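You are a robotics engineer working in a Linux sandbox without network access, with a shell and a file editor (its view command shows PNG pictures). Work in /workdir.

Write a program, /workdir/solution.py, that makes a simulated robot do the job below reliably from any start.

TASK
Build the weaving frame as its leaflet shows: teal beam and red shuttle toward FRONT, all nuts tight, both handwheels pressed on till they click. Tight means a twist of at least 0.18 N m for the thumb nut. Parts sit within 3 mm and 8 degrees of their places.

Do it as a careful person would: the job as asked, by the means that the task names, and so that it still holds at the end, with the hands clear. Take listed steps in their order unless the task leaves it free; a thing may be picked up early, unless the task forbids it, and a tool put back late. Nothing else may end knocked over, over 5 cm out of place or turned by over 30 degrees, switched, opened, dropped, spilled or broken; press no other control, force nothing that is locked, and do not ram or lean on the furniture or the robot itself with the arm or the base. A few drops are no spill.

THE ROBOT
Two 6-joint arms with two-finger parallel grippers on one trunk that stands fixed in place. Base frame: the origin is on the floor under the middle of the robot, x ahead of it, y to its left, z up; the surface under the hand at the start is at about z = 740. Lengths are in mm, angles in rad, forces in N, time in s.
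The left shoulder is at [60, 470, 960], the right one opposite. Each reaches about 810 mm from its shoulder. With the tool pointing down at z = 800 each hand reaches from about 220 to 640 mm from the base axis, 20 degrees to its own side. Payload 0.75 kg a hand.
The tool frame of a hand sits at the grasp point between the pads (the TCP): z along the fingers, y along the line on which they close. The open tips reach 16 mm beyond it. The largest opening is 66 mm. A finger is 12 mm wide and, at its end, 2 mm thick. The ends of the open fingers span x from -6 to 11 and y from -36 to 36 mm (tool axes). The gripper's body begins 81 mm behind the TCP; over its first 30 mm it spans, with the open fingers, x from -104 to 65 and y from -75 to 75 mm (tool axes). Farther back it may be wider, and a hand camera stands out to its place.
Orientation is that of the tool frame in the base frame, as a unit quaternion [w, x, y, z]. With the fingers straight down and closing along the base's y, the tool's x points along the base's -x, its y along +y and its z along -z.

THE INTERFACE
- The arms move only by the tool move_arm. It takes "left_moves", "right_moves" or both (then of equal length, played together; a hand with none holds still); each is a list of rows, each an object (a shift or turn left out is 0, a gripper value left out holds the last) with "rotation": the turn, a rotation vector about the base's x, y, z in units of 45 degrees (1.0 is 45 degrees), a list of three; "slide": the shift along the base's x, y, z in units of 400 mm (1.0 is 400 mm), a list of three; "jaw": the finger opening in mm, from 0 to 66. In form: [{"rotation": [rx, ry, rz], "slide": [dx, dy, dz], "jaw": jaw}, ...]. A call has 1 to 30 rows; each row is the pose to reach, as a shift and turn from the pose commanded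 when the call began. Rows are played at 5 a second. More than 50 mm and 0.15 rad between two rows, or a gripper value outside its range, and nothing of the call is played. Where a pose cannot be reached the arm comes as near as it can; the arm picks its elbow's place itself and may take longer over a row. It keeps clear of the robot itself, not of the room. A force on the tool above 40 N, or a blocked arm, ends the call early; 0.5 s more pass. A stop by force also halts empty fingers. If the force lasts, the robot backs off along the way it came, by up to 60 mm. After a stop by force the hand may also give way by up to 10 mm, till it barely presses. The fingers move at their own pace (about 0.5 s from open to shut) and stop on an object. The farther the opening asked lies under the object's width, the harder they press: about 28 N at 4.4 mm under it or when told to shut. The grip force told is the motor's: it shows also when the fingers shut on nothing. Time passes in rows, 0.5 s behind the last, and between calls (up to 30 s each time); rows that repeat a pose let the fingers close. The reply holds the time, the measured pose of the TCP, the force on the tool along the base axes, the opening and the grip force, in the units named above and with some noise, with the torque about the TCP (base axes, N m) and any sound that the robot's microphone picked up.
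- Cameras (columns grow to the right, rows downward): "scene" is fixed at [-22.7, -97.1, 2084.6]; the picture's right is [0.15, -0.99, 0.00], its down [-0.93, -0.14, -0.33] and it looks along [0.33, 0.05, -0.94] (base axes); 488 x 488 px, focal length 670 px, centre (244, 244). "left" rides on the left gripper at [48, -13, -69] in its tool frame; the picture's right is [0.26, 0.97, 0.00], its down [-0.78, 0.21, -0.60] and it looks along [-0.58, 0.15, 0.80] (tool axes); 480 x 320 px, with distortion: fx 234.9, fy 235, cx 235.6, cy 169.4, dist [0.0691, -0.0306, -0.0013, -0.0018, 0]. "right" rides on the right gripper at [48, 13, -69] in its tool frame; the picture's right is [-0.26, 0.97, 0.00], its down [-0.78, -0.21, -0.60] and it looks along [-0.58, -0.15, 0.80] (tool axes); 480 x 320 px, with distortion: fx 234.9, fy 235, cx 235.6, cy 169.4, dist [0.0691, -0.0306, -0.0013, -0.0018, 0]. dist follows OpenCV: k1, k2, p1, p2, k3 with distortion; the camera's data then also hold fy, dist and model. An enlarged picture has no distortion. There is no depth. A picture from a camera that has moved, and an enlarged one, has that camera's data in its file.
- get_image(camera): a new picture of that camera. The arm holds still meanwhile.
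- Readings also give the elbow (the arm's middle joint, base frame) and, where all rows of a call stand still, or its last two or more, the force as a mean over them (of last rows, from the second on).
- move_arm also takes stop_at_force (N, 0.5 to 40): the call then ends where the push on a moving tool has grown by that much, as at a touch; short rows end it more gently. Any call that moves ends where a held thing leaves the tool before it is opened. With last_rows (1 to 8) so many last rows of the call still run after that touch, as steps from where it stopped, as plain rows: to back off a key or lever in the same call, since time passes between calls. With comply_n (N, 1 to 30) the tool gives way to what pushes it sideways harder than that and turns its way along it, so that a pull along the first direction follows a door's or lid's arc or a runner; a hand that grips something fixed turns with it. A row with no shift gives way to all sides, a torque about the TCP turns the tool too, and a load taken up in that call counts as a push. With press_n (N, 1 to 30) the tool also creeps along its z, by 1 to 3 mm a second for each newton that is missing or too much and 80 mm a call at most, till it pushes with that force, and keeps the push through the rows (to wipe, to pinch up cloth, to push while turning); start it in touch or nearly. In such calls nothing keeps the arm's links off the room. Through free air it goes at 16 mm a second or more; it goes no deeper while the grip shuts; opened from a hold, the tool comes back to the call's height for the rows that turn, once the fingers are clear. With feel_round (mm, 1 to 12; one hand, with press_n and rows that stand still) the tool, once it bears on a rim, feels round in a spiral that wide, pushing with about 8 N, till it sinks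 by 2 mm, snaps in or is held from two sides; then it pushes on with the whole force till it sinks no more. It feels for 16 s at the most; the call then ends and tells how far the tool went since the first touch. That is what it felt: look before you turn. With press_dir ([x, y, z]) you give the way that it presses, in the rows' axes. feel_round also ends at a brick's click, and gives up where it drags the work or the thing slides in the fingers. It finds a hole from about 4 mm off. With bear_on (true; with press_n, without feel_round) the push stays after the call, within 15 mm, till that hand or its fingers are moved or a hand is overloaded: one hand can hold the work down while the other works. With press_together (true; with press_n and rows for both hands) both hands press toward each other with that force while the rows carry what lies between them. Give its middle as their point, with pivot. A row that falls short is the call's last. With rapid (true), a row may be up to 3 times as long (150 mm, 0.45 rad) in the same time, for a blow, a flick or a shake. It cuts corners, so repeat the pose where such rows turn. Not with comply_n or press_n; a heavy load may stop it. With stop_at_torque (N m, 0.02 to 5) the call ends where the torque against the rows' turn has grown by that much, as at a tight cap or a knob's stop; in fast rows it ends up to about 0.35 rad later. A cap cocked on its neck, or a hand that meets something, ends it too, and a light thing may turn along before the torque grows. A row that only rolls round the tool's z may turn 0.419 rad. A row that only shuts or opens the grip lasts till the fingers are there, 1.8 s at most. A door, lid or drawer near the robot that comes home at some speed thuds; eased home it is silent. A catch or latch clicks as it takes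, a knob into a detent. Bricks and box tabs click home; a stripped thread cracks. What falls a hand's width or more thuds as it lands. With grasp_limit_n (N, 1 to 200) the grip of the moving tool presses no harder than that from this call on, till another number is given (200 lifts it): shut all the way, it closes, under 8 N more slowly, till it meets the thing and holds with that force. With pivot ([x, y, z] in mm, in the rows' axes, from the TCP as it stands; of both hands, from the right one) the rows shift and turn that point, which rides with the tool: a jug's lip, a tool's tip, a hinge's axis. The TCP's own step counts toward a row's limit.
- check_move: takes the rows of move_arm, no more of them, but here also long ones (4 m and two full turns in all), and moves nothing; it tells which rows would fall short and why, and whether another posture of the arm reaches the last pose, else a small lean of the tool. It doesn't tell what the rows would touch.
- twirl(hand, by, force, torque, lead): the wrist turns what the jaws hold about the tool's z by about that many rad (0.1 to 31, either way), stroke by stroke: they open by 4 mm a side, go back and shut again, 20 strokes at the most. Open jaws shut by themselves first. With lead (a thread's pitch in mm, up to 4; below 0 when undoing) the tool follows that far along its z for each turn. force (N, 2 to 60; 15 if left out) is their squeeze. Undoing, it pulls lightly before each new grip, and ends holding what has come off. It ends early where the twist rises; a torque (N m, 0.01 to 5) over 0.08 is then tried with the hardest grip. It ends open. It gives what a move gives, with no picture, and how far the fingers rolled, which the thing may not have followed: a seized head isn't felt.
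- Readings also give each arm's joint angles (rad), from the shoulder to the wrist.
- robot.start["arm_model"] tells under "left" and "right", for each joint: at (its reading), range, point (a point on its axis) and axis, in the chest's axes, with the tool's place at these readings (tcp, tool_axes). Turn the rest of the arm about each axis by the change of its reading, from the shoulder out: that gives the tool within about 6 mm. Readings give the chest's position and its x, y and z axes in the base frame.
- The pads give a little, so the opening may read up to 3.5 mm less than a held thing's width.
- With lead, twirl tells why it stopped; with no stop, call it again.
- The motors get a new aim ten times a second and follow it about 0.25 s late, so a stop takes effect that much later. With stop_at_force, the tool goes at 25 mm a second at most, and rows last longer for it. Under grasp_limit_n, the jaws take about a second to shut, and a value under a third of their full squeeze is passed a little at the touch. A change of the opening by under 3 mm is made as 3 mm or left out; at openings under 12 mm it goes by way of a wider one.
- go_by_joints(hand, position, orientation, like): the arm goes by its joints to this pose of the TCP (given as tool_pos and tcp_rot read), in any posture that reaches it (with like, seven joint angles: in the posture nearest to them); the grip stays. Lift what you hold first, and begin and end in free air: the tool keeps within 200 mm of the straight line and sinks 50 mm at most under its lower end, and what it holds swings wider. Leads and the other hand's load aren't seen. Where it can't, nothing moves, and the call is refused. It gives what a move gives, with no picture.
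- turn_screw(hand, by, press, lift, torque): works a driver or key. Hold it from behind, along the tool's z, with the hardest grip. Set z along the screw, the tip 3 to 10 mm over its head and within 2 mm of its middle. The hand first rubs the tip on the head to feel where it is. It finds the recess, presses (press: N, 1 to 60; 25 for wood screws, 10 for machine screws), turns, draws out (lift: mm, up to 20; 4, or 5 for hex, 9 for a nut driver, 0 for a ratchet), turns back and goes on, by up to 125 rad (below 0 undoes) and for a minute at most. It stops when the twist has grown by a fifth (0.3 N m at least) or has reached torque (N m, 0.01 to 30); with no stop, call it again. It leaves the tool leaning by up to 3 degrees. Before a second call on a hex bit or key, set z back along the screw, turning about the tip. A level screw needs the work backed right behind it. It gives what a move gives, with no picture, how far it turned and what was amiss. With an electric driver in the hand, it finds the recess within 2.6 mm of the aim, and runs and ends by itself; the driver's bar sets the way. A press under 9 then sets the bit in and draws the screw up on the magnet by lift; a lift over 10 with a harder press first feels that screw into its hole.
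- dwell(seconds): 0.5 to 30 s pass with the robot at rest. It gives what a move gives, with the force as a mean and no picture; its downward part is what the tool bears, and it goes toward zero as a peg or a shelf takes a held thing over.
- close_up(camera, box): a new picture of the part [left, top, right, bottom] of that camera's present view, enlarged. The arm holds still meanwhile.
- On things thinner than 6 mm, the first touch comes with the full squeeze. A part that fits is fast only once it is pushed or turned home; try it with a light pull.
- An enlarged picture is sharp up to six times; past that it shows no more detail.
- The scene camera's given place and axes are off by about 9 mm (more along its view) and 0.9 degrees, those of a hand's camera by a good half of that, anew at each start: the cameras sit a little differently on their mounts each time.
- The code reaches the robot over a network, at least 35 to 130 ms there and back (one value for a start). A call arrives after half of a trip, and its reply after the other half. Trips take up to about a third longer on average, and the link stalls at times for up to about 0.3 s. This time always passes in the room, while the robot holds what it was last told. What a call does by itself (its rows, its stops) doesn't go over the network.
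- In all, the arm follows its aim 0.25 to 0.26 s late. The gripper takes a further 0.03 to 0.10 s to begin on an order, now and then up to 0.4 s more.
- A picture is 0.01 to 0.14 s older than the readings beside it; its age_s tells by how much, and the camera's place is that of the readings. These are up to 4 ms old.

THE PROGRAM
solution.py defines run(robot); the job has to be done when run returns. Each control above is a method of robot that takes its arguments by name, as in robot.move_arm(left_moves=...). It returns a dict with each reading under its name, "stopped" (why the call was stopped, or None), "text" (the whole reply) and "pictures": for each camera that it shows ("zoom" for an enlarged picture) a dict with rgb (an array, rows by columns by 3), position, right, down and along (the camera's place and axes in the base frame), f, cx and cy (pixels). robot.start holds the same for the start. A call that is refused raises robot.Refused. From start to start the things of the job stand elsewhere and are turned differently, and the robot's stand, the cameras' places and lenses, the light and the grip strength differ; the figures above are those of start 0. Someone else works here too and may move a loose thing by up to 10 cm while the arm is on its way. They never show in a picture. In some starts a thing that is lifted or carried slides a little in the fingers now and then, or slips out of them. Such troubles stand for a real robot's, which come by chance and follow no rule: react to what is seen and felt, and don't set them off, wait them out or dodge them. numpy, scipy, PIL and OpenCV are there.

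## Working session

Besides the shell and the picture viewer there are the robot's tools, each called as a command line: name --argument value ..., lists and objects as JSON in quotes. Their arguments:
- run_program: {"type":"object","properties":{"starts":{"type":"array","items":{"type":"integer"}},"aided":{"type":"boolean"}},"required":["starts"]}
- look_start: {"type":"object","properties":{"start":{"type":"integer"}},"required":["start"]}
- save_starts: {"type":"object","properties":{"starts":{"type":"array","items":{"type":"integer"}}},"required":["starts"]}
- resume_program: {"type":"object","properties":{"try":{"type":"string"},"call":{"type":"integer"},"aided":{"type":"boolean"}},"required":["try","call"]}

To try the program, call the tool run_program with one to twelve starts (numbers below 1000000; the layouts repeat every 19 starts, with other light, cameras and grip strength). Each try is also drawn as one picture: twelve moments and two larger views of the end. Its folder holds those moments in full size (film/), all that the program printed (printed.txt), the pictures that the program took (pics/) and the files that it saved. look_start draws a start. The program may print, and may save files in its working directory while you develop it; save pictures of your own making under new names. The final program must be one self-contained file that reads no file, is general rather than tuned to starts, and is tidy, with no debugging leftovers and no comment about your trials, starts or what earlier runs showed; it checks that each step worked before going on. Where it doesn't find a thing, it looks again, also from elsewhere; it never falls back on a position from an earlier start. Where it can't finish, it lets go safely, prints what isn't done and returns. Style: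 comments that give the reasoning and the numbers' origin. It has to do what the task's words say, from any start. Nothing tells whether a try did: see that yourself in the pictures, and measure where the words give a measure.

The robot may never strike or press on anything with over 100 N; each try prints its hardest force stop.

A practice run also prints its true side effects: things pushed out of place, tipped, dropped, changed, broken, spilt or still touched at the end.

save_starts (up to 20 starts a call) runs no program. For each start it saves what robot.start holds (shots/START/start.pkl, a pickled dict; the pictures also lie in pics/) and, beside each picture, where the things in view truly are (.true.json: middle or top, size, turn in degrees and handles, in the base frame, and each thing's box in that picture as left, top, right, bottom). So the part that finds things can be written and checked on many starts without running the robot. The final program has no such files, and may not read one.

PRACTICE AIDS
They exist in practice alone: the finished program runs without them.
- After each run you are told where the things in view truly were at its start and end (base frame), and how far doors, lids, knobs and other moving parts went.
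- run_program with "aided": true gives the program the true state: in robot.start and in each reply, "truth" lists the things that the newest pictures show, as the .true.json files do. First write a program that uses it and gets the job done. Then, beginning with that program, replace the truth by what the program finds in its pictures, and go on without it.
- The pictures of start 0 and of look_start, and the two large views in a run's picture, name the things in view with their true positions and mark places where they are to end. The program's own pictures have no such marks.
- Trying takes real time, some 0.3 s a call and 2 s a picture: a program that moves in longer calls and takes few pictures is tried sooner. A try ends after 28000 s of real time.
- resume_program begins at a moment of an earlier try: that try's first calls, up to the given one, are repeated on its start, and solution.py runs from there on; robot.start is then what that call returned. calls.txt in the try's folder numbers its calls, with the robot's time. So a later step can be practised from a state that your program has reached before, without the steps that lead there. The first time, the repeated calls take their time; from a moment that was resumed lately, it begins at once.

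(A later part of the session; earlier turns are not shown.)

View /workdir/pics/a.png

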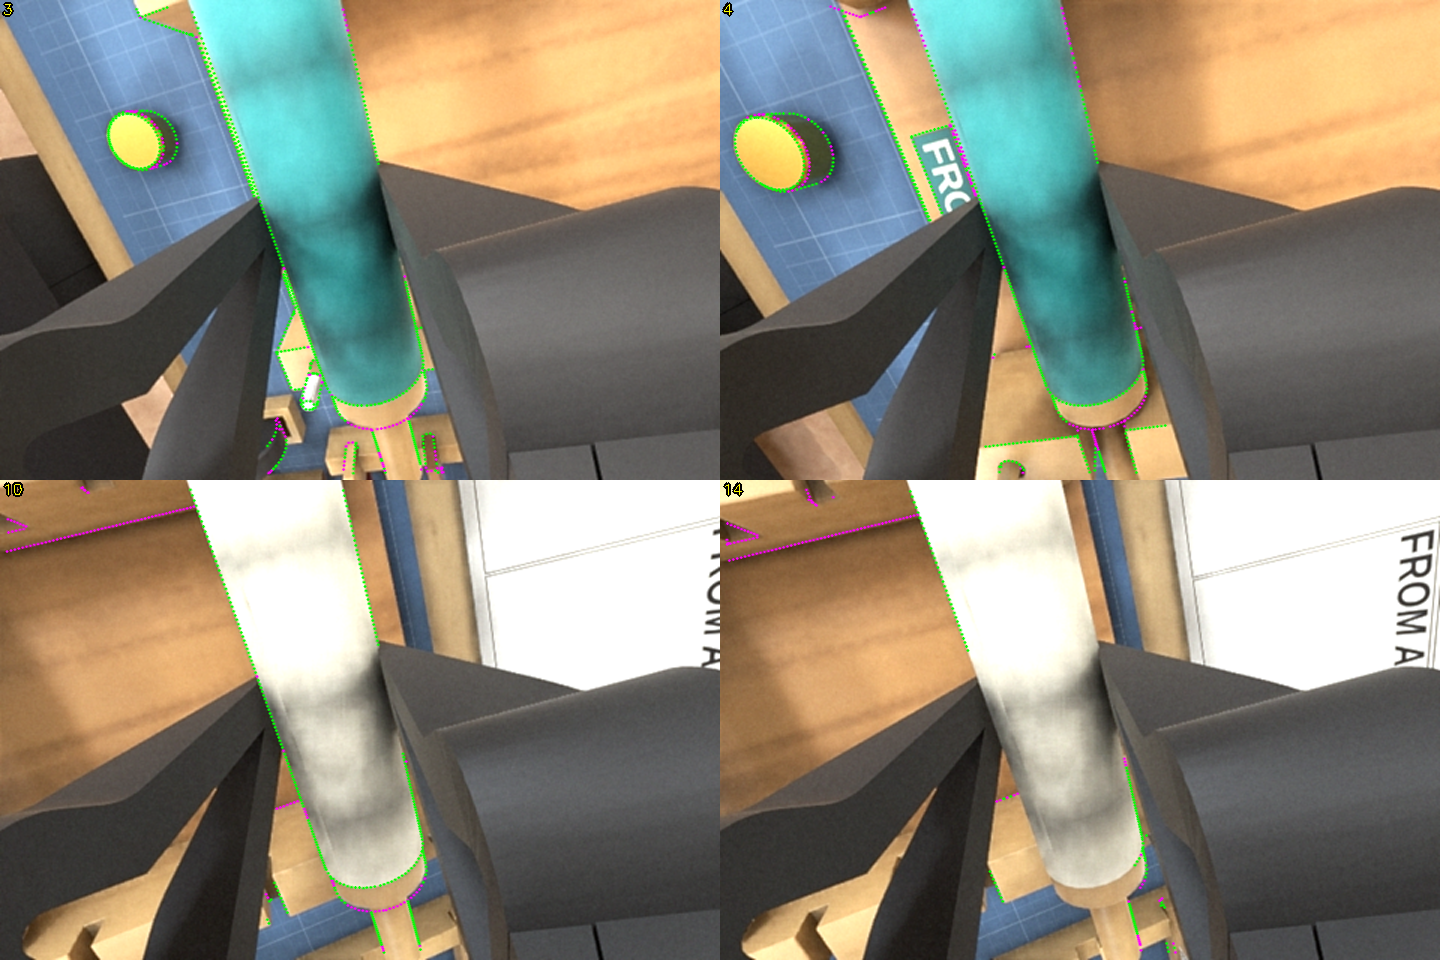

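```bash
cd /workdir && ls && wc -l src/*.py && cat mk.sh && cat dev/lg.sh && cat dev/e23.py && dev/lg.sh 026 all | tail -80
```

```text
dev
mk.sh
mont.py
pics
runs
shots
solution.py
src
start0
    79 src/a_geometry.py
    96 src/b_solids.py
    99 src/b_things.py
   124 src/c_kinematics.py
   292 src/d_edges.py
   228 src/e_locate.py
   104 src/f_room.py
   180 src/g_search.py
   222 src/h_arm.py
   193 src/i_bench.py
   208 src/j_grasps.py
   203 src/k_handling.py
  2028 total
#!/bin/bash
# development build: sources + log helper + an experiment
cd /workdir; cat src/*.py dev/devlog.py $@ > solution.py
#!/bin/bash
# lg.sh run [all] : compact log
f=$(ls -d /workdir/runs/$1* | head -1)/log.txt
if [ "$2" = all ]; then cat $f; else grep -vE "follow|steer| look |CHECKPOINT" $f; fi | sed -E 's/  */ /g; s/\[ /[/g; s/ \]/]/g; s/^\[([0-9]+) ([0-9]+s) [0-9]+\]/\1 \2/; s/(\.[0-9])[0-9]([] ])/\1\2/3g' | cut -c1-${W:-170}
def steps(b,which):
    for step in which:
        for n in range(8):
            seats=[s for s in b.seats if s.step==step and s.part is None]
            ms=[plan_move(b,p,[s for s in seats if s.name==p.name]) for p in b.parts if p.seat is None and p.name in [s.name for s in seats]]
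            if not ms or not np.isfinite(min(m.cost for m in ms)): break
            m=min(ms,key=lambda m:m.cost); log('MOVE',m.part.name,m.arm.name,m.cost,m.seat.T[:2,3],m.grasp[:3,3],m.grasp[:3,2])
            b.take(m); checkpoint(b); b.insert(m); checkpoint(b)
def run(robot):
    b=restore(Handling,_Counted(robot),'/workdir/runs/025_start8/state/104.pkl')
    steps(b,(0,1,2,5,6))
148 185s measure base 4 tries 0 0.58 [-0.34 0. -0.0 0.0 0.0 2.6]
148 185s peck 0 height 39.14 True [0.59 3.5 -39.1 13.7 0.0 8.2]
149 187s follow right 4 [1.68 -1.28 0.9 3.5 -6.2 -3.3] [1.9 2.9 -2.6]
149 187s steer [0.83 -3.62 -2. -15.3 -0.6 -5.3] [0.8 -39.0 -3.2 2.5 -2.4 -6.] [1.9 2.9 -2.6]
150 188s follow right 1 [-1.17 -1.18 -2.2 -6.5 7.7 -1.2] [2.9 2.7 -0.8]
150 188s steer [-0.96 -2.3 -2. -9.07 8.6 -2.8] [0.8 -30.8 -3.2 -3.5 2.4 6.] [2.9 2.7 -0.8]
151 189s follow right 1 [0.47 -0.11 -0.5 -0.7 -1.8 -0.6] [1. 0.2 -0.7]
151 189s steer [0.19 -0.8 -2. -1.52 2.2 -1.5] [0.8 -23.8 -3.2 -3.5 2.4 6.] [1. 0.2 -0.7]
152 190s follow right 1 [0.68 0.66 -0.0 3.8 -4.1 -0.0] [-2.9 -3.9 -0.5]
152 190s steer [0.76 0.44 -2. 5.6 -2.0 -0.5] [0.8 -11.2 -3.2 -3.6 2.4 6.] [-2.9 -3.9 -0.5]
153 190s steer [0.97 0.95 -2. 9.1 -5.8 1.2] [1.1 -14.5 -2.6 -5.1 -2. 5.5] [-5.1 -5.3 -0.6]
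154 191s steer [-0.25 0.79 -2. 9.0 -1.5 2.7] [1.2 -15.1 -0.7 -1.4 -4.4 2.3] [-5.0 -6.0 -0.2]
155 192s steer [-0.79 -0.09 -2. 4.8 1.2 3.4] [1.1 -12.8 0.0 1.3 -3.4 -1.5] [-3.4 -4.1 0.1]
156 193s steer [-0.39 -0.17 -2. 5.9 -1.2 3.7] [0.8 -14.4 0.2 2.7 -1.7 -5.3] [-3.3 -2.6 0.6]
157 194s steer [-0.19 -1.36 -2. 2.6 -0.5 -5.] [1.0 -12.9 0.8 -2.7 2.1 2.7] [-2.2 -2.1 -0.1]
158 194s steer [0. -0.01 -2. 8.26 -4.7 -2.1] [1.7 -13.3 1.6 -4.4 -0.2 4.8] [-2.5 -2.7 0.6]
159 195s lowered 31.55 of 15 owed 4.63 [-0.0 0.0 -31.5 8.4 -4.8 -2.0]
160 195s #9 look right True [0.1 -0. 0.1 0.7 0.6 0.2] 0
160 195s measure cream beam 1 tries 0 0.96 [-0. -0.04 -0.0 1.2 -2.2 -0.0]
160 195s measure base 4 tries 0 0.02 [0. 0. -0. 0. 0. 0.01]
160 195s peck 1 height 31.43 False [-0.12 0. -31.4 8.1 0.0 -3.5]
160 195s steer [-0.31 -0.18 5. 8.1 0.0 -4.8] [1.6 -12.3 4.3 -4.9 -3.8 8.3] [-1.1 -1.7 -0.3]
161 196s follow right 1 [0.51 0.88 4.0 4.8 -3.0 -0.0] [2.6 3.5 -2.6]
161 196s steer [0.44 0.86 -2. 10.7 -3.8 -1.4] [1.6 -39.4 -1. -2.5 2.4 6.] [2.6 3.5 -2.6]
162 197s follow right 1 [-0.96 -0.45 -2.5 -5.3 6.2 3.6] [-0.5 1.2 -0.3]
162 197s steer [-0.88 -0.21 -2. 2.5 3.1 3.2] [1.6 -22.9 -1. -2.0 -2.1 6.] [-0.5 1.2 -0.3]
163 198s steer [-0.16 -0.28 -2. 1.4 -1.6 4.4] [1.8 -20.8 -0.6 -4.3 -3.5 3.1] [-2.9 -2.0 -0.7]
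164 199s lowered 32.14 of 15 owed 5.62 [-0.1 -0.2 -32.1 1.4 -1.6 4.4]
165 199s #10 look right True [0. 0. 0.1 -0.8 0.4 0.1] 0
165 199s measure cream beam 1 tries 0 0.91 [0. -0.01 -0.0 0.3 -2.0 0.0]
165 199s measure base 4 tries 0 0.02 [-0. -0.02 0. -0. -0. -0.0]
165 199s peck 2 height 32.34 False [-0.23 -0.6 -32.3 1.1 -0. 5.9]
165 199s steer [0.09 -0.93 5. 1.1 -0. 6.3] [1.4 -21.4 5.7 -4.8 -6.8 -0.3] [-1.3 -1.1 -1.0]
166 200s follow right 1 [1.33 1.75 2.9 8.6 -5.8 -3.9] [0.2 1.9 -1.9]
166 200s steer [1.42 1.52 -2. 13.0 -2.6 -2.0] [1.4 -39.3 -1. -3.5 2.4 -6.] [0.2 1.9 -1.9]
167 200s follow right 1 [-0.83 -1.01 -3.6 -6.0 5.0 -4.6] [-2. -1.6 0.2]
167 200s steer [-0.4 -0.59 -2. 1.75 6.4 -5.1] [1.4 -19.7 -1. -3.5 -2.4 -0.2] [-2. -1.6 0.2]
168 201s lowered 35.76 of 15 owed 5.59 [-0.6 -1.0 -35.7 -0.4 7.5 -3.8]
169 201s #11 look right True [0. 0.2 0.2 0.1 -0.4 1.1] 0
169 201s measure cream beam 1 tries 0 0.9 [0.01 -0. -0.01 -0.2 -2.2 -0.0]
169 201s measure base 4 tries 0 0.01 [-0. -0. 0. -0. -0. -0.01]
169 201s peck 3 height 35.76 True [-1.13 -1.6 -35.7 -0.8 0. -5.7]
170 202s follow right 1 [-0.86 -1.62 0.7 -6.1 2.3 6.9] [4.6 5.6 -1.4]
170 202s steer [-1.76 -3.97 -2. -24.7 7.9 4.9] [-1.9 -39.1 -1. 2.4 -2.4 5.4] [4.6 5.6 -1.4]
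171 203s follow right 1 [0.04 -0.62 -1.0 -6.0 -0.7 4.3] [5.4 6.5 -2.7]
171 203s steer [-0.5 -1.82 -2. -14.48 1.5 5.8] [-1.9 -37.4 -1. -1.8 2.4 -2.8] [5.4 6.5 -2.7]
172 204s follow right 1 [-0.15 1.93 -0.5 11.9 2.7 -5.6] [1.8 2.2 -1.0]
172 204s steer [-0.29 1.44 -2. 6.3 3.3 -3.9] [-1.9 -28.4 -1. -3.6 2.4 -6.] [1.8 2.2 -1.0]
173 205s follow right 1 [0.09 -1.07 -1.2 -7.5 1.7 -2.5] [2.5 1.8 0.6]
173 205s steer [0.01 -0.68 -2. -6.7 2.4 -3.7] [-1.9 -12.6 -1. 1.0 -1.9 -1.1] [2.5 1.8 0.6]
174 206s steer [0.13 -0.78 -2. -7.8 3.1 -4.1] [-2.1 -10.0 -4.4 -0.8 3.1 2.0] [0.8 1.8 0.4]
175 206s steer [0.11 -0.4 -2. -5.95 1.6 -3.8] [-1.7 -10.1 -4.1 -3.3 3.3 5.9] [-0.7 -1.6 -0.3]
176 207s steer [1.38 1.37 -2. 5.3 -10.7 3.0] [-1.7 -18.0 0.7 -4.6 -8.9 2.9] [-4.7 -5.9 -0.9]
177 208s steer [0.46 1.62 -2. 9.1 -9.1 3.6] [-1.5 -20.6 6.0 -1.6 -19.6 0.4] [-4.7 -6.2 0.7]
178 209s steer [-0.73 -0.94 -2. -5.7 -5.7 2.1] [-0.3 -18.4 7.2 -7.8 -13.7 1.7] [-3.2 -1.9 1.5]
179 210s steer [-1.94 -0.59 -2. -4.3 1.5 -0.2] [-0.0 -16.0 4.9 -1.4 -5.1 0.3] [0.4 1.4 0.4]
180 211s lowered 30.82 of 15 owed 4.79 [-1.1 -0.0 -30.8 -1.8 -3.4 0.9]
181 211s #12 look right True [0. 0.2 0.1 0.8 0.8 0.4] 0
181 211s measure cream beam 1 tries 0 0.92 [-0.01 0.0 0.0 -0.6 -3.1 -0.1]
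181 211s measure base 4 tries 0 0.02 [-0. -0. 0. -0. -0. -0.]
181 211s peck 4 height 30.96 True [-2.35 -0.8 -30.9 -1.0 -0.0 1.1]
182 212s follow right 4 [0.16 0.96 4.7 10.1 -9.4 -2.8] [3.2 3.1 -2.0]
182 212s steer [-0.68 -1.29 -2. -8.3 -3.9 -4.6] [2.1 -39.2 -1. 2.5 -2.4 -6.] [3.2 3.1 -2.0]
183 213s follow right 1 [0.18 0.02 -1.4 -2.8 -2.4 5.8] [-1.0 -2.2 -0.8]
183 213s steer [-0.05 -0.37 -2. -6.9 -10.3 4.5] [2.1 -29.3 -1. 1.5 0.9 1.0] [-1.0 -2.2 -0.8]
184 214s follow right 1 [-1.25 -1.03 -2.4 -6.7 7.0 1.8] [-0.3 -0.5 0.6]
184 214s steer [-1.31 -1.17 -2. -10.5 -3.0 3.1] [2.1 -16.4 -1. 0.4 0.4 -5.2] [-0.3 -0.5 0.6]
185 215s lowered 38.61 of 15 owed 4.4 [0.27 0.3 -38.6 0.0 -9.7 -2.7]
186 215s #13 look right True [-0.1 0.2 0. 0.2 0.4 0.6] 0
186 215s measure cream beam 1 tries 0 0.9 [0.02 -0.05 0.3 9.1 -0.7 -0.4]
186 215s measure base 4 tries 0 0.01 [0. 0.01 -0. -0. 0. 0.0]
186 215s peck 5 height 39.1 False [0.45 -0.23 -39.1 -8.4 -0.1 -6.8]
186 215s steer [0.34 -0.71 5. -8.4 -0.1 -9.5] [2.0 -17.1 4.1 0. -9.1 0.5] [-4.7 -3.7 0.2]
187 216s follow right 1 [1.54 1.61 4.3 11.3 -9.0 -2.3] [0.1 1.2 -3.4]
187 216s steer [1.71 1.46 -2. 1.4 -8.5 -5.2] [2.0 -39.2 -1. -2.5 2.2 6.] [0.1 1.2 -3.4]
188 217s follow right 1 [-1.4 -1.59 -3.48 -10.7 8.4 -0.1] [0.3 -0.2 -0.2]
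188 217s steer [-0.92 -1.2 -2. -14.95 4.3 -1.8] [2.0 -19.3 -1. -3.4 -2.4 6.] [0.3 -0.2 -0.2]
189 218s lowered 40.83 of 15 owed 5.38 [-1.6 -0.6 -40.8 -13.8 6.7 3.5]
190 218s #14 look right True [-0. 0.2 0.1 -0.1 0.6 0.2] 0
190 218s measure cream beam 1 tries 12 0.43 [0.21 1.9 -0.8 23.5 29.6 33.5]
```

```bash
cd /workdir && cat src/k_handling.py
```

```text
# ======================================================================================
# Taking parts, setting them down and putting them in.
# ======================================================================================

SURE = 0.75  # the agreement from which a fit needs no second thoughts
# The heights over its seat at which a part can catch on the frame: on the studs' tips, on
# the sides' tops with its shoulders, and on the rims of its slots.
CATCHES = {"side": (66,), "teal beam": (27, 20), "cream beam": (27, 20), "cap": (21, 6),
           "nut": (9,), "heddle": (36, 29), "shuttle": (20, 12), "shed stick": (20, 12)}


def apart(shape, A, B):
    """How far any corner of a shape's box moves from one pose to the other."""
    corners = list(itertools.product(*zip(shape.low, shape.high)))
    return np.linalg.norm(carry(A, corners) - carry(B, corners), axis=1).max()


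def twin_like(name, T, like):
    """Of the poses that are the same as T for that part, the one nearest to another."""
    twins = GRASPS[name].twins
    if len(twins) > 2:  # round
        axis = unit(turn_of(twins[1]))
        return T @ spin(axis, turn_of(inverse(T) @ like) @ axis)
    return min(T @ twins, key=lambda twin: size_of(gap(twin, like))[1])


class Handling(Bench):
    def __init__(self, robot):
        super().__init__(robot)
        self.seats = [Seat(step, *seat) for step, seats in enumerate(STEPS) for seat in seats]
        self.rng = np.random.default_rng(0)

    @property
    def frame(self):
        return [self.base] + [seat.part for seat in self.seats if seat.part is not None]

    def measure(self, group, view, spread, tries=12, stray=2.0):
        """Fits a group of things in a view; if they show poorly, then also from other poses
        that stray so many times as far as the spread. Returns whether they showed."""
        start = [thing.world for thing in group]
        best, poses = 0, start
        for k in range(tries + 1):
            wide = spread * stray ** 2 if k else spread
            off = self.rng.multivariate_normal(np.zeros(6), wide) * min(k, 0.5 + k / 8)
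            motion = nudge(start[0], off) @ inverse(start[0])
            found, _, merit = fit(group, [view], self.things, wide, (6.0, 3.0, 1.5),
                                  [motion @ T for T in start])
            if merit > best + 0.04 * (k > 0):
                best, poses = merit, found
            if best > SURE:
                break
        log('  measure', group[0].name, len(group), 'tries', k, best, gap(start[0], poses[0]) * [1, 1, 1, 1e3, 1e3, 1e3])  #DEV
        if best > ENOUGH:
            for thing, T in zip(group, poses):
                thing.T = T if thing.holder is None else inverse(thing.holder.tool) @ T
        return best > ENOUGH

    def measure_load(self, arm, view):
        """A held part may slide between the fingers and swing about their closing line."""
        axes = arm.tool[:3, :3]
        lever = arm.load.world[:3, 3] - carry(arm.tool, PINCH)
        slopes = np.block([[axes, np.cross(axes.T, lever).T], [np.zeros((3, 3)), axes]])
        spread = slopes @ np.diag(np.array([1.5, 0.5, 1.5, 1.5 * DEG, 3 * DEG, DEG]) ** 2) @ slopes.T
        if not self.measure([arm.load], view, spread):
            raise Trouble(f"the {arm.load.name} does not show in the hand")

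    def measure_frame(self, view):
        return self.measure(self.frame, view, doubt_of(0.7, 0.15, 0.04, 0.3), 0)

    def find_frame(self, arm):
        """Steps back for a view of the whole frame."""
        for heading in (None, 45, -45):
            view = self.view_of(arm, self.base.middle, 240, heading)
            if view is not None and self.measure(self.frame, view, doubt_of(2, 0.15, 0.04, 1), 40, 4):
                return
        raise Trouble("the frame is not where it was")

    def reach_for(self, arm, thing, grasp, opening):
        """Brings the open fingers down round a thing that was just measured."""
        goal = thing.T @ grasp
        arm.line(backed_off(goal, 25), backed_off(goal, 9), pace=14)
        for off in (5, 1, 0, 0):
            if off or size_of(gap(arm.tool, goal) * (1, 1, 1, 0, 0, 0))[0] > 1.2:
                arm.steer(backed_off(goal, off), PINCH)
        miss = (inverse(goal) @ arm.tool @ pose(PINCH))[:3, 3] - PINCH
        log('  reached', miss)  #DEV
        if np.linalg.norm(miss) > 3.5:
            raise Trouble(f"the fingers did not get round the {thing.name}")

    def take(self, move):
        arm, part = move.arm, move.part
        self.rest(arm.other)
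        part.T = planned = part.T @ move.twin
        opening = squeeze((part.T @ move.grasp)[None], move.width, self.heights([part]))[1][0]
        self.travel(arm, arm.model.joints(backed_off(part.T @ move.grasp, HOVER)), opening)
        if not self.measure([part], self.look(arm), doubt_of(2, 1, 3, 3)):
            raise Trouble(f"the {part.name} is not where it was")
        part.T = twin_like(part.name, part.T, planned)
        if apart(part.shape, planned, part.T) > 6:
            raise Trouble(f"the {part.name} lies otherwise than planned for")
        self.reach_for(arm, part, move.grasp, opening)
        lying = inverse(arm.tool) @ part.T @ move.grasp @ pose(PINCH)
        arm.grip(0)
        log('  gripped', arm.opening, move.width)  #DEV
        if abs(arm.opening + 1 - move.width) > 4:
            raise Trouble(f"the fingers shut to {arm.opening} mm on the {part.name}")
        # The fingers bring the part into their middle and square to their faces.
        held = nudge(pose(PINCH), gap(pose(PINCH), lying) * (1, 0, 1, 0, 1, 0))
        part.T, part.holder, arm.load = held @ inverse(move.grasp @ pose(PINCH)), arm, part
        arm.line(shift(z=35) @ arm.tool, pace=12)
        self.measure_load(arm, self.look(arm))

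    def let_go(self, arm, opening):
        part = arm.load
        arm.grip(opening)
        if part is not None:
            part.T, part.holder, arm.load = part.world, None, None
        arm.line(backed_off(arm.tool, 12), backed_off(arm.tool, HOVER), pace=12)

    def best_twin(self, arm, goal, width):
        """The twin of a goal that suits the load as it lies in the hand, and the opening with
        which to let go there."""
        part = arm.load
        goals = goal @ GRASPS[part.name].twins
        tools = goals @ inverse(part.T)
        cost, openings = squeeze(tools, width, self.heights())
        cost += strain(arm, tools) + 0.1 * np.abs(arm.model.joints(tools) - arm.q).max(1)
        if not np.isfinite(cost.min()):
            raise Trouble(f"as it lies in the hand, the {part.name} cannot be set down as planned")
        return goals[cost.argmin()], openings[cost.argmin()]

    def lower(self, arm, goal, point, end, stride=2.5):
        """Steers the load down till a point of it is at that height over its goal, or till it
        bears on something with some 8 N. Returns the height at which it stays."""
        at = carry(arm.load.T, point)

        def height():
            return carry(arm.tool, at)[2] - carry(goal, point)[2]

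        owed = 0.0  # how far the arm has fallen behind; in contact it gives 3 N for each mm
        for _ in range(40):
            before = height()
            if before < end + 0.5 or owed > 4:
                break
            step = min(stride, before - end + 0.7)
            arm.steer(shift(z=before - step) @ goal @ inverse(arm.load.T), at)
            owed = max(owed + 0.8 * step - (before - height()), 0)
        log('  lowered', height(), 'of', end, 'owed', owed, gap(arm.load.world, goal) * [1, 1, 1, 1e3, 1e3, 1e3])  #DEV
        return height()

    def park(self, move):
        arm, part = move.arm, move.part
        goal, opening = self.best_twin(arm, move.goal, move.width)
        self.travel(arm, arm.model.joints(shift(z=30) @ goal @ inverse(part.T)))
        self.measure_load(arm, self.look(arm))
        goal = twin_like(part.name, goal, part.world)
        arm.line(shift(z=4) @ goal @ inverse(part.T), pace=12)
        self.lower(arm, goal, part.shape.middle, 0.5)
        self.let_go(arm, opening)
        part.T = lay(part.name, part.T, self.heights([part]))
        if not self.measure([part], self.look(arm), doubt_of(2, 1, 4, 4)):
            raise Trouble(f"the {part.name} is not where it was set down")

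    def insert(self, move):
        """Lowers the load into its seat, peck by peck if it catches."""
        arm, part, seat = move.arm, move.part, move.seat
        catches, floor = CATCHES[part.name], LET_GO.get(part.name, 0)
        goal, opening = self.best_twin(arm, self.base.T @ seat.last_held, move.width)
        place = shift(z=-floor) @ inverse(self.base.T) @ goal
        over = shift(z=catches[0] + 20) @ place @ inverse(part.T)
        self.travel(arm, arm.model.joints(self.base.T @ over))
        for peck in range(10):
            view = self.look(arm)
            self.measure_load(arm, view)
            # The hand and its load may hide nearly all of the frame.
            if not self.measure_frame(view) and peck == 0:
                self.find_frame(arm)
                self.travel(arm, arm.model.joints(self.base.T @ over))
                self.measure_load(arm, self.look(arm))
            goal = twin_like(part.name, self.base.T @ place, part.world)
            height = part.world[2, 3] - goal[2, 3]
            tilted = apart(part.shape, part.world, shift(z=height) @ goal) > 3
            log('  peck', peck, 'height', height, tilted, gap(part.world, goal) * [1, 1, 1, 1e3, 1e3, 1e3])  #DEV
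            if height < floor + 1.5 and not tilted:
                break
            goal = nudge(goal, self.rng.normal(0, 0.15 * min(peck, 5), 6) * (1, 1, 0, 0, 0, 0.008))
            tool = goal @ inverse(part.T)
            if peck == 0 or tilted:
                arm.line(shift(z=max(height, catches[0] + 12)) @ tool, shift(z=catches[0] + 7) @ tool, pace=12)
            else:
                arm.steer(shift(z=height + 5) @ tool, part.T[:3, 3], rise=True)
            if self.lower(arm, goal, np.zeros(3), max(catches[-1] - 5, floor), 2.0) < catches[-1] - 3:
                if catches[-1] > floor + 15:
                    arm.line(shift(z=floor + 4) @ tool, pace=8)
                self.lower(arm, goal, np.zeros(3), floor - 1)
        else:
            raise Trouble(f"the {part.name} does not go in")
        self.let_go(arm, opening)
        part.T = goal
        self.measure([part], self.look(arm), doubt_of(1, 1, 1, 1))
        log('  SEATED', part.name, gap(part.T, goal) * [1, 1, 1, 1e3, 1e3, 1e3])  #DEV
        seat.part, part.seat = part, seat
```

```bash
cd /workdir && cat src/a_geometry.py src/b_solids.py src/b_things.py src/c_kinematics.py
```

```text
import itertools

import cv2
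import numpy as np
from scipy.spatial.transform import Rotation

# ======================================================================================
# Poses. Lengths are in mm; angles are in rad unless a name or comment says degrees.
# ======================================================================================

DEG = np.pi / 180
EX, EY, EZ = np.eye(3)


def turn(vector):
    """Rotation matrix of a rotation vector."""
    return cv2.Rodrigues(np.array(vector, float))[0]


def turn_of(matrix):
    """Rotation vector of a rotation matrix or a pose, or of each in a row of them."""
    return Rotation.from_matrix(matrix[..., :3, :3]).as_rotvec()


def pose(position=(0, 0, 0), rotation=None):
    T = np.eye(4)
    T[:3, 3] = position
    if rotation is not None:
        T[:3, :3] = rotation
    return T


def shift(x=0.0, y=0.0, z=0.0):
    return pose((x, y, z))


def spin(axis, angle):
    return pose(rotation=turn(np.asarray(axis) * angle))


def flat(x, y, z, yaw):
    return shift(x, y, z) @ spin(EZ, yaw)


def inverse(T):
    return pose(-T[:3, :3].T @ T[:3, 3], T[:3, :3].T)


def carry(T, points):
    return np.asarray(points, float) @ T[:3, :3].T + T[:3, 3]


def yaw_of(T):
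    return np.arctan2(T[1, 0] - T[0, 1], T[0, 0] + T[1, 1])


def wrap(angle):
    return (angle + np.pi) % (2 * np.pi) - np.pi


def unit(v):
    return v / np.maximum(np.linalg.norm(v, axis=-1, keepdims=True), 1e-12)


def nudge(T, step):
    """T shifted by step[:3] and turned about its own origin by step[3:] (outer axes)."""
    return pose(T[:3, 3] + step[:3], turn(step[3:]) @ T[:3, :3])


def gap(T_from, T_to):
    """The step that nudges one pose onto the other."""
    turned = T_to[..., :3, :3] @ T_from[..., :3, :3].swapaxes(-1, -2)
    return np.concatenate([T_to[..., :3, 3] - T_from[..., :3, 3], turn_of(turned)], -1)


def size_of(step):
    """A step's length in mm and its turn in degrees."""
    return np.linalg.norm(step[:3]), np.linalg.norm(step[3:]) / DEG


# ======================================================================================
# Shapes. Every thing is a set of convex solids, which serve to predict the edges in a
# picture, to tell what hides what, and to keep the hands clear.
# ======================================================================================

# Colours of upward faces, read from pictures whose colour cast was taken out on the mat.
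COLOURS = {
    "mat": (92, 117, 148), "wood": (212, 180, 130), "board": (204, 161, 111),
    "walnut": (152, 112, 84), "brass": (175, 139, 62), "teal": (73, 158, 161),
    "cream": (235, 235, 218), "red": (147, 55, 57), "black": (66, 65, 63),
    "hole": (44, 34, 27), "steel": (200, 200, 200), "label": (98, 158, 158),
    "mirror": (125, 110, 90), "table": (204, 176, 130), "finger": (50, 48, 45),
    "tongue": (152, 112, 84),
}
MATERIALS = list(COLOURS)
PALETTE = np.array(list(COLOURS.values()), float)


class Solid:
    """A convex solid lofted through rings that have the same number of corners."""

    def __init__(self, rings, material):
        rings = np.array(rings, float)
        count, n = rings.shape[:2]
        self.material = MATERIALS.index(material)
        self.corners = rings.reshape(-1, 3)
        faces = [list(range(n)), [(count - 1) * n + i for i in range(n)]]
        for r, i in itertools.product(range(count - 1), range(n)):
            j = (i + 1) % n
            faces.append([r * n + i, r * n + j, (r + 1) * n + j, (r + 1) * n + i])
        middle = self.corners.mean(0)
        normals, shared = [], {}
        for k, face in enumerate(faces):
            p = self.corners[face] - self.corners[face].mean(0)
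            normal = unit(np.cross(p, np.roll(p, -1, 0)).sum(0))
            normals.append(normal * np.sign(normal @ (self.corners[face].mean(0) - middle)))
            for a, b in zip(face, face[1:] + face[:1]):
                shared.setdefault((min(a, b), max(a, b)), []).append(k)
        self.normals = np.array(normals)
        self.offsets = (self.corners @ self.normals.T).max(0)
        self.ends = self.corners[np.array(list(shared))]
        self.sides = self.normals[np.array(list(shared.values()))]


def box(x, y, z, material):
    """A box between the limits given for each axis."""
    ring = [(x[0], y[0]), (x[1], y[0]), (x[1], y[1]), (x[0], y[1])]
    return Solid([[(a, b, c) for a, b in ring] for c in z], material)


def lathe(axis, profile, material, at=(0, 0, 0), n=24):
    """A round solid along a local axis; the profile lists (place on the axis, radius)."""
    angles = (np.arange(n) + 0.5) * 2 * np.pi / n
    # The corners stand out as far as the facets fall short of the circle.
    circle = np.stack([np.cos(angles), np.sin(angles)], 1) * 2 / (1 + np.cos(np.pi / n))
    rings = [np.roll(np.c_[np.full(n, s), circle * r], axis, 1) + at for s, r in profile]
    return Solid(rings, material)


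def both(half):
    return (-half, half)


class Shape:
    def __init__(self, solids):
        self.solids = solids
        self.ends = np.concatenate([s.ends for s in solids])
        self.sides = np.concatenate([s.sides for s in solids])
        self.owner = np.concatenate([np.full(len(s.ends), k) for k, s in enumerate(solids)])
        # Facets that meet at under 35 degrees stand for a round surface: no crease shows.
        self.round = (self.sides[:, 0] * self.sides[:, 1]).sum(1) > np.cos(35 * DEG)
        self.corners = np.concatenate([s.corners for s in solids])
        self.low, self.high = self.corners.min(0), self.corners.max(0)
        self.middle = (self.low + self.high) / 2
        self.radius = np.linalg.norm(self.corners - self.middle, axis=1).max()
        self.centres = np.array([s.corners.mean(0) for s in solids])
        self.radii = np.array([np.linalg.norm(s.corners - c, axis=1).max()
                               for s, c in zip(solids, self.centres)])


class Thing:
    """A shape with a pose: in the room, or in the tool frame of the arm that holds it."""

    def __init__(self, name, shape, T=None, holder=None):
        self.name, self.shape, self.T, self.holder = name, shape, T, holder
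        self.seat = None  # its place in the frame, once it is there

    @property
    def world(self):
        return self.T if self.holder is None else self.holder.tool @ self.T

    @property
    def middle(self):
        return carry(self.world, self.shape.middle)


# The kit's sizes were measured in close pictures. The mat's frame has its origin in the
# middle of the mat's top, with x away from the robot; the base's x points away from FRONT.
TABLE_Z, MAT_HALF, GRID_HALF = -9.0, np.array([169.0, 359.2]), np.array([160, 350])
BOARD, SIDE_HEIGHT, CAP_HEIGHT, NUT_HEIGHT, STUD_TOP = 16.0, 45.0, 12.0, 17.0, 82.0
STUD_X, STUD_Y = 95.0, 70.0
BEAM_X, STICK_X = 66.0, 30.0
SLOTS = [(0.0, 4.5, 16.0), (STICK_X, 3.5, 33.0), (BEAM_X, 6.5, 25.0)]  # x, half width, floor


def base_shape():
    def ring(inset, z):
        return [(a * (115 - inset), b * (86 - inset), z)
                for a, b in ((-1, -1), (1, -1), (1, 1), (-1, 1))]

    solids = [Solid([ring(0, 0), ring(0, BOARD - 1.2), ring(0.3, BOARD - 0.5), ring(1, BOARD)],
                    "board"), box((-108.8, -95), both(25), (BOARD, BOARD + 0.1), "label")]
    for x, y in itertools.product(both(STUD_X), both(STUD_Y)):
        solids += [lathe(2, [(BOARD, 2.9), (69, 2.9)], "mirror", (x, y, 0), 12),
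                   lathe(2, [(69, 3), (STUD_TOP - 1, 3), (STUD_TOP, 2.1)], "steel", (x, y, 0), 12)]
    return Shape(solids)


def side_shape():
    limits = sorted([(x * s + w * t, floor if t < 0 else SIDE_HEIGHT)
                     for x, w, floor in SLOTS for s in {1, 1 - 2 * (x > 0)} for t in (-1, 1)])
    limits = [(-110, SIDE_HEIGHT)] + limits + [(110, 0)]
    solids = [box(both(110), both(10), (0, SLOTS[0][2]), "wood")]
    solids += [box((a, b), both(10), (SLOTS[0][2], top), "wood")
               for (a, top), (b, _) in zip(limits, limits[1:]) if top > SLOTS[0][2]]
    return Shape(solids + [bore(x, SIDE_HEIGHT) for x in both(STUD_X)])


def bore(x, height):
    """A hole shows as a dark disc on both faces."""
    return lathe(2, [(-0.03, 3.6), (height + 0.03, 3.6)], "hole", (x, 0, 0), 12)


def beam_shape(colour):
    return Shape([lathe(1, [(-50, 14.6), (50, 14.6)], colour),
                  lathe(1, [(-59, 14), (59, 14)], "wood"),
                  lathe(1, [(-93.5, 6), (81, 6)], "wood")])


def slat_shape(half, height, drop, material, *more):
    """The heddle and the sticks rest on their ends; the middle hangs between the sides."""
    return Shape([box(both(half), both(80), (0, height), material),
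                  box(both(half), both(59), (-drop, 0), material), *more])


def cradle_solids(x, y):
    return [box((x + a, x + b), (y + c, y + d), (0, 12), "wood") for a, b, c, d in (
        (-26, 26, 9, 15), (-26, 26, -15, -9), (20.6, 26, -9, 9), (-26, -20.6, -9, 9))]


def mat_shape():
    """The mat with the holders that are fixed on it."""
    solids = [box(both(MAT_HALF[0]), both(MAT_HALF[1]), (TABLE_Z, 0), "mat"),
              box((-65, 155), (277, 283), (0, 8), "wood"),
              box((-65, 155), (324, 338), (0, 8), "wood")]
    solids += cradle_solids(-134, -150) + cradle_solids(-134, -220)
    solids += [box((-92, 167), (y - 7, y + 7), (0, 24), "wood") for y in (-177, -315)]
    return Shape(solids)


SHAPES = {
    "base": base_shape(),
    "side": side_shape(),
    "teal beam": beam_shape("teal"),
    "cream beam": beam_shape("cream"),
    "cap": Shape([box((-13, 43), both(10), (0, CAP_HEIGHT), "walnut"),
                  box((23.5, 34.5), both(9), (-6, 0), "tongue"), bore(0, CAP_HEIGHT)]),
    "nut": Shape([lathe(2, [(4, 12.75), (15.8, 12.75)], "mirror"),
                  lathe(2, [(4.1, 11.8), (NUT_HEIGHT, 11.8)], "brass"),
                  lathe(2, [(0, 8), (4, 8)], "mirror", n=12),
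                  lathe(2, [(-0.03, 3.2), (1, 3.2)], "hole", n=12)]),
    "wheel": Shape([lathe(1, [(-8, 18.5), (-6.5, 19.9), (6.5, 19.9), (8, 18.5)], "black", n=32),
                    lathe(1, [(0, 6.5), (8.03, 6.5)], "hole"),
                    lathe(1, [(-8.1, 8), (0, 8)], "brass")]),
    "heddle": slat_shape(4, 77, 7, "wood", box(both(4.02), both(58), (8, 65), "mirror")),
    "shed stick": slat_shape(3, 23.5, 8, "walnut"),
    "shuttle": slat_shape(3, 23.5, 8, "wood", box(both(5.2), both(52.5), (-1, 18), "red")),
    "mat": mat_shape(),
    "table": Shape([box((-205, 420), (-420, 560), (-40, TABLE_Z), "table")]),
}

# The fingers, measured in the hands' own pictures: x along the tip, y outward from the
# gripping face, z along the tool. Their faces toe in by 0.1 rad, so they hold by the tips.
FINGER_TIP = 16.0
FINGER = [[(-1.56, 0, FINGER_TIP), (8.41, 0, FINGER_TIP), (8.41, 1.88, FINGER_TIP),
           (-1.56, 1.88, FINGER_TIP)],
          [(-17.85, 4.55, -30), (17.57, 4.55, -30), (17.57, 22.3, -30), (-17.85, 22.3, -30)]]
KNUCKLE = [FINGER[1], [(-25, 6, -45), (29.5, 6, -45), (29.5, 29, -45), (-25, 29, -45)],
           [(-25, 6, -56), (29.5, 6, -56), (29.5, 29, -56), (-25, 29, -56)]]


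def fingers_shape(opening):
    return Shape([Solid((np.array(rings) + (0, opening / 2, 0)) * (1, side, 1), "finger")
                  for rings in (FINGER, KNUCKLE) for side in (-1, 1)])

# ======================================================================================
# The arms' geometry, from robot.start["arm_model"] and the cameras' data.
# ======================================================================================

SHOULDER = np.array([60.0, 470.0, 960.0])  # the left one; the right is its mirror image
UPPER_ARM, FOREARM, HAND = np.array([60.0, 0.0, 300.0]), 300.0, 199.8
LOWEST = np.array([-3.054, -1.815, 0.035, -3.054, -1.83, -3.054])
HIGHEST = np.array([3.054, 1.2217, 3.107, 3.054, 2.2, 3.054])
CAMERA_AT = np.array([47.8, -13.0, -69.3])  # left camera in its tool frame
CAMERA_AXES = np.array([[0.2563, 0.9666, 0], [-0.7753, 0.2055, -0.5972], [-0.5772, 0.153, 0.8021]])


def hinge(axis, angles):
    """Turns about the y (1) or z (2) axis, one matrix for each angle."""
    a, b = (axis + 1) % 3, (axis + 2) % 3
    T = np.tile(np.eye(4), np.shape(angles) + (1, 1))
    T[..., a, a] = T[..., b, b] = np.cos(angles)
    T[..., b, a], T[..., a, b] = np.sin(angles), -np.sin(angles)
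    return T


def links(side, q):
    """Shoulder, elbow, wrist and tool poses in the robot's frame; side is 1 for left."""
    shoulder = pose(SHOULDER * (1, side, 1)) @ hinge(2, -side * q[..., 0]) @ hinge(1, q[..., 1])
    elbow = shoulder @ pose(UPPER_ARM) @ hinge(1, q[..., 2])
    wrist = elbow @ shift(z=FOREARM) @ hinge(2, -side * q[..., 3]) @ hinge(1, q[..., 4])
    return shoulder, elbow, wrist, wrist @ hinge(2, -side * q[..., 5]) @ shift(z=HAND)


def joints_for(side, T):
    """Joint angles, elbow up, for tool poses in the robot's frame. A pose that is too far
    away gives a straight arm."""
    w = T[..., :3, 3] - T[..., :3, 2] * HAND - SHOULDER * (1, side, 1)
    heading, out = np.arctan2(w[..., 1], w[..., 0]), np.hypot(w[..., 0], w[..., 1])
    upper, crank = np.linalg.norm(UPPER_ARM), np.arctan2(UPPER_ARM[0], UPPER_ARM[2])
    cosine = ((w ** 2).sum(-1) - upper ** 2 - FOREARM ** 2) / (2 * upper * FOREARM)
    bend = np.arccos(np.clip(cosine, -1, 1))
    lift = (np.arctan2(out, w[..., 2]) - crank
            - np.arctan2(FOREARM * np.sin(bend), upper + FOREARM * np.cos(bend)))
    M = hinge(1, -lift - bend - crank) @ hinge(2, -heading) @ T
    return np.stack([-side * heading, lift, bend + crank,
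                     -side * np.arctan2(M[..., 1, 2], M[..., 0, 2]),
                     np.arccos(np.clip(M[..., 2, 2], -1, 1)),
                     -side * np.arctan2(M[..., 2, 1], -M[..., 2, 0])], -1)


def nominal_mount(side):
    axes = CAMERA_AXES * (1, side, 1) * np.array([[side], [1], [1]])
    return pose(CAMERA_AT * (1, side, 1), Rotation.from_matrix(axes.T).as_matrix())


class Calibration:
    """Where an arm's tool truly is, in the mat's frame, for given joint readings.

    Unknown are a zero error for each joint, the sag of three joints under the arm's
    weight, the robot's place by the mat and the camera's seat on the gripper. They are
    fitted anew to all camera poses that have been measured on the mat's grid."""

    SPREAD = np.r_[[0.04] * 6, [0.01] * 3, 30, 30, 4, 0.004, 0.004, 0.04, [0.4] * 3, [0.004] * 3]

    def __init__(self, side, stand, mount):
        self.side, self.first_stand, self.first_mount = side, stand, mount
        self.values = np.zeros(len(self.SPREAD))
        self.doubt = np.diag(self.SPREAD ** 2)
        self.readings, self.poses, self.weights = [], [], []

    def stand(self, values=None):
        values = self.values if values is None else values
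        return nudge(self.first_stand, values[9:15])

    def mount(self, values=None):
        values = self.values if values is None else values
        return nudge(self.first_mount, values[15:])

    def error(self, q, values=None):
        values = self.values if values is None else values
        upper = np.sin(q[..., 1] + 0.2)
        fore = np.sin(q[..., 1] + q[..., 2])
        hand = np.sin(q[..., 1] + q[..., 2] + q[..., 4])
        error = np.zeros(q.shape) + values[:6]
        error[..., 1] += values[6] * (upper + fore / 2 - 1.2)
        error[..., 2] += values[7] * (fore + hand / 4 - 1.0)
        error[..., 4] += values[8] * hand
        return error

    def tool(self, q, values=None):
        return self.stand(values) @ links(self.side, q + self.error(q, values))[3]

    def camera(self, q, values=None):
        return self.tool(q, values) @ self.mount(values)

    def joints(self, T):
        """The readings at which the tool truly has these poses."""
        true = joints_for(self.side, inverse(self.stand()) @ T)
        return true - self.error(true - self.error(true))

    def slopes(self, q):
        camera = self.camera(q)
        return np.stack([gap(camera, self.camera(q, self.values + step)) / 1e-5
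                         for step in np.eye(len(self.values)) * 1e-5], -1)

    def camera_doubt(self, q):
        slopes = self.slopes(q)
        return slopes @ self.doubt @ slopes.T + MODEL_DOUBT

    def learn(self, q, camera, doubt):
        self.readings.append(q)
        self.poses.append(camera)
        self.weights.append(np.linalg.inv(doubt + MODEL_DOUBT))
        q, poses, weights = (np.array(v) for v in (self.readings, self.poses, self.weights))
        for round_ in range(3):
            miss, slopes = gap(self.camera(q), poses), self.slopes(q)
            # After the first round, poses that disagree with the rest lose their say.
            odd = np.einsum("ni,nij,nj->n", miss, weights, miss) * (round_ > 0)
            weighted = (weights / (1 + odd / 40)[:, None, None]) @ slopes
            information = np.einsum("nia,nib->ab", weighted, slopes) + np.diag(self.SPREAD ** -2)
            push = np.einsum("nia,ni->a", weighted, miss) - self.values / self.SPREAD ** 2
            self.doubt = np.linalg.inv(information)
            self.values = self.values + self.doubt @ push


# What the fitted model leaves over: 0.3 mm and 0.1 degrees.
MODEL_DOUBT = np.diag([0.3 ** 2] * 3 + [0.0015 ** 2] * 3)
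```

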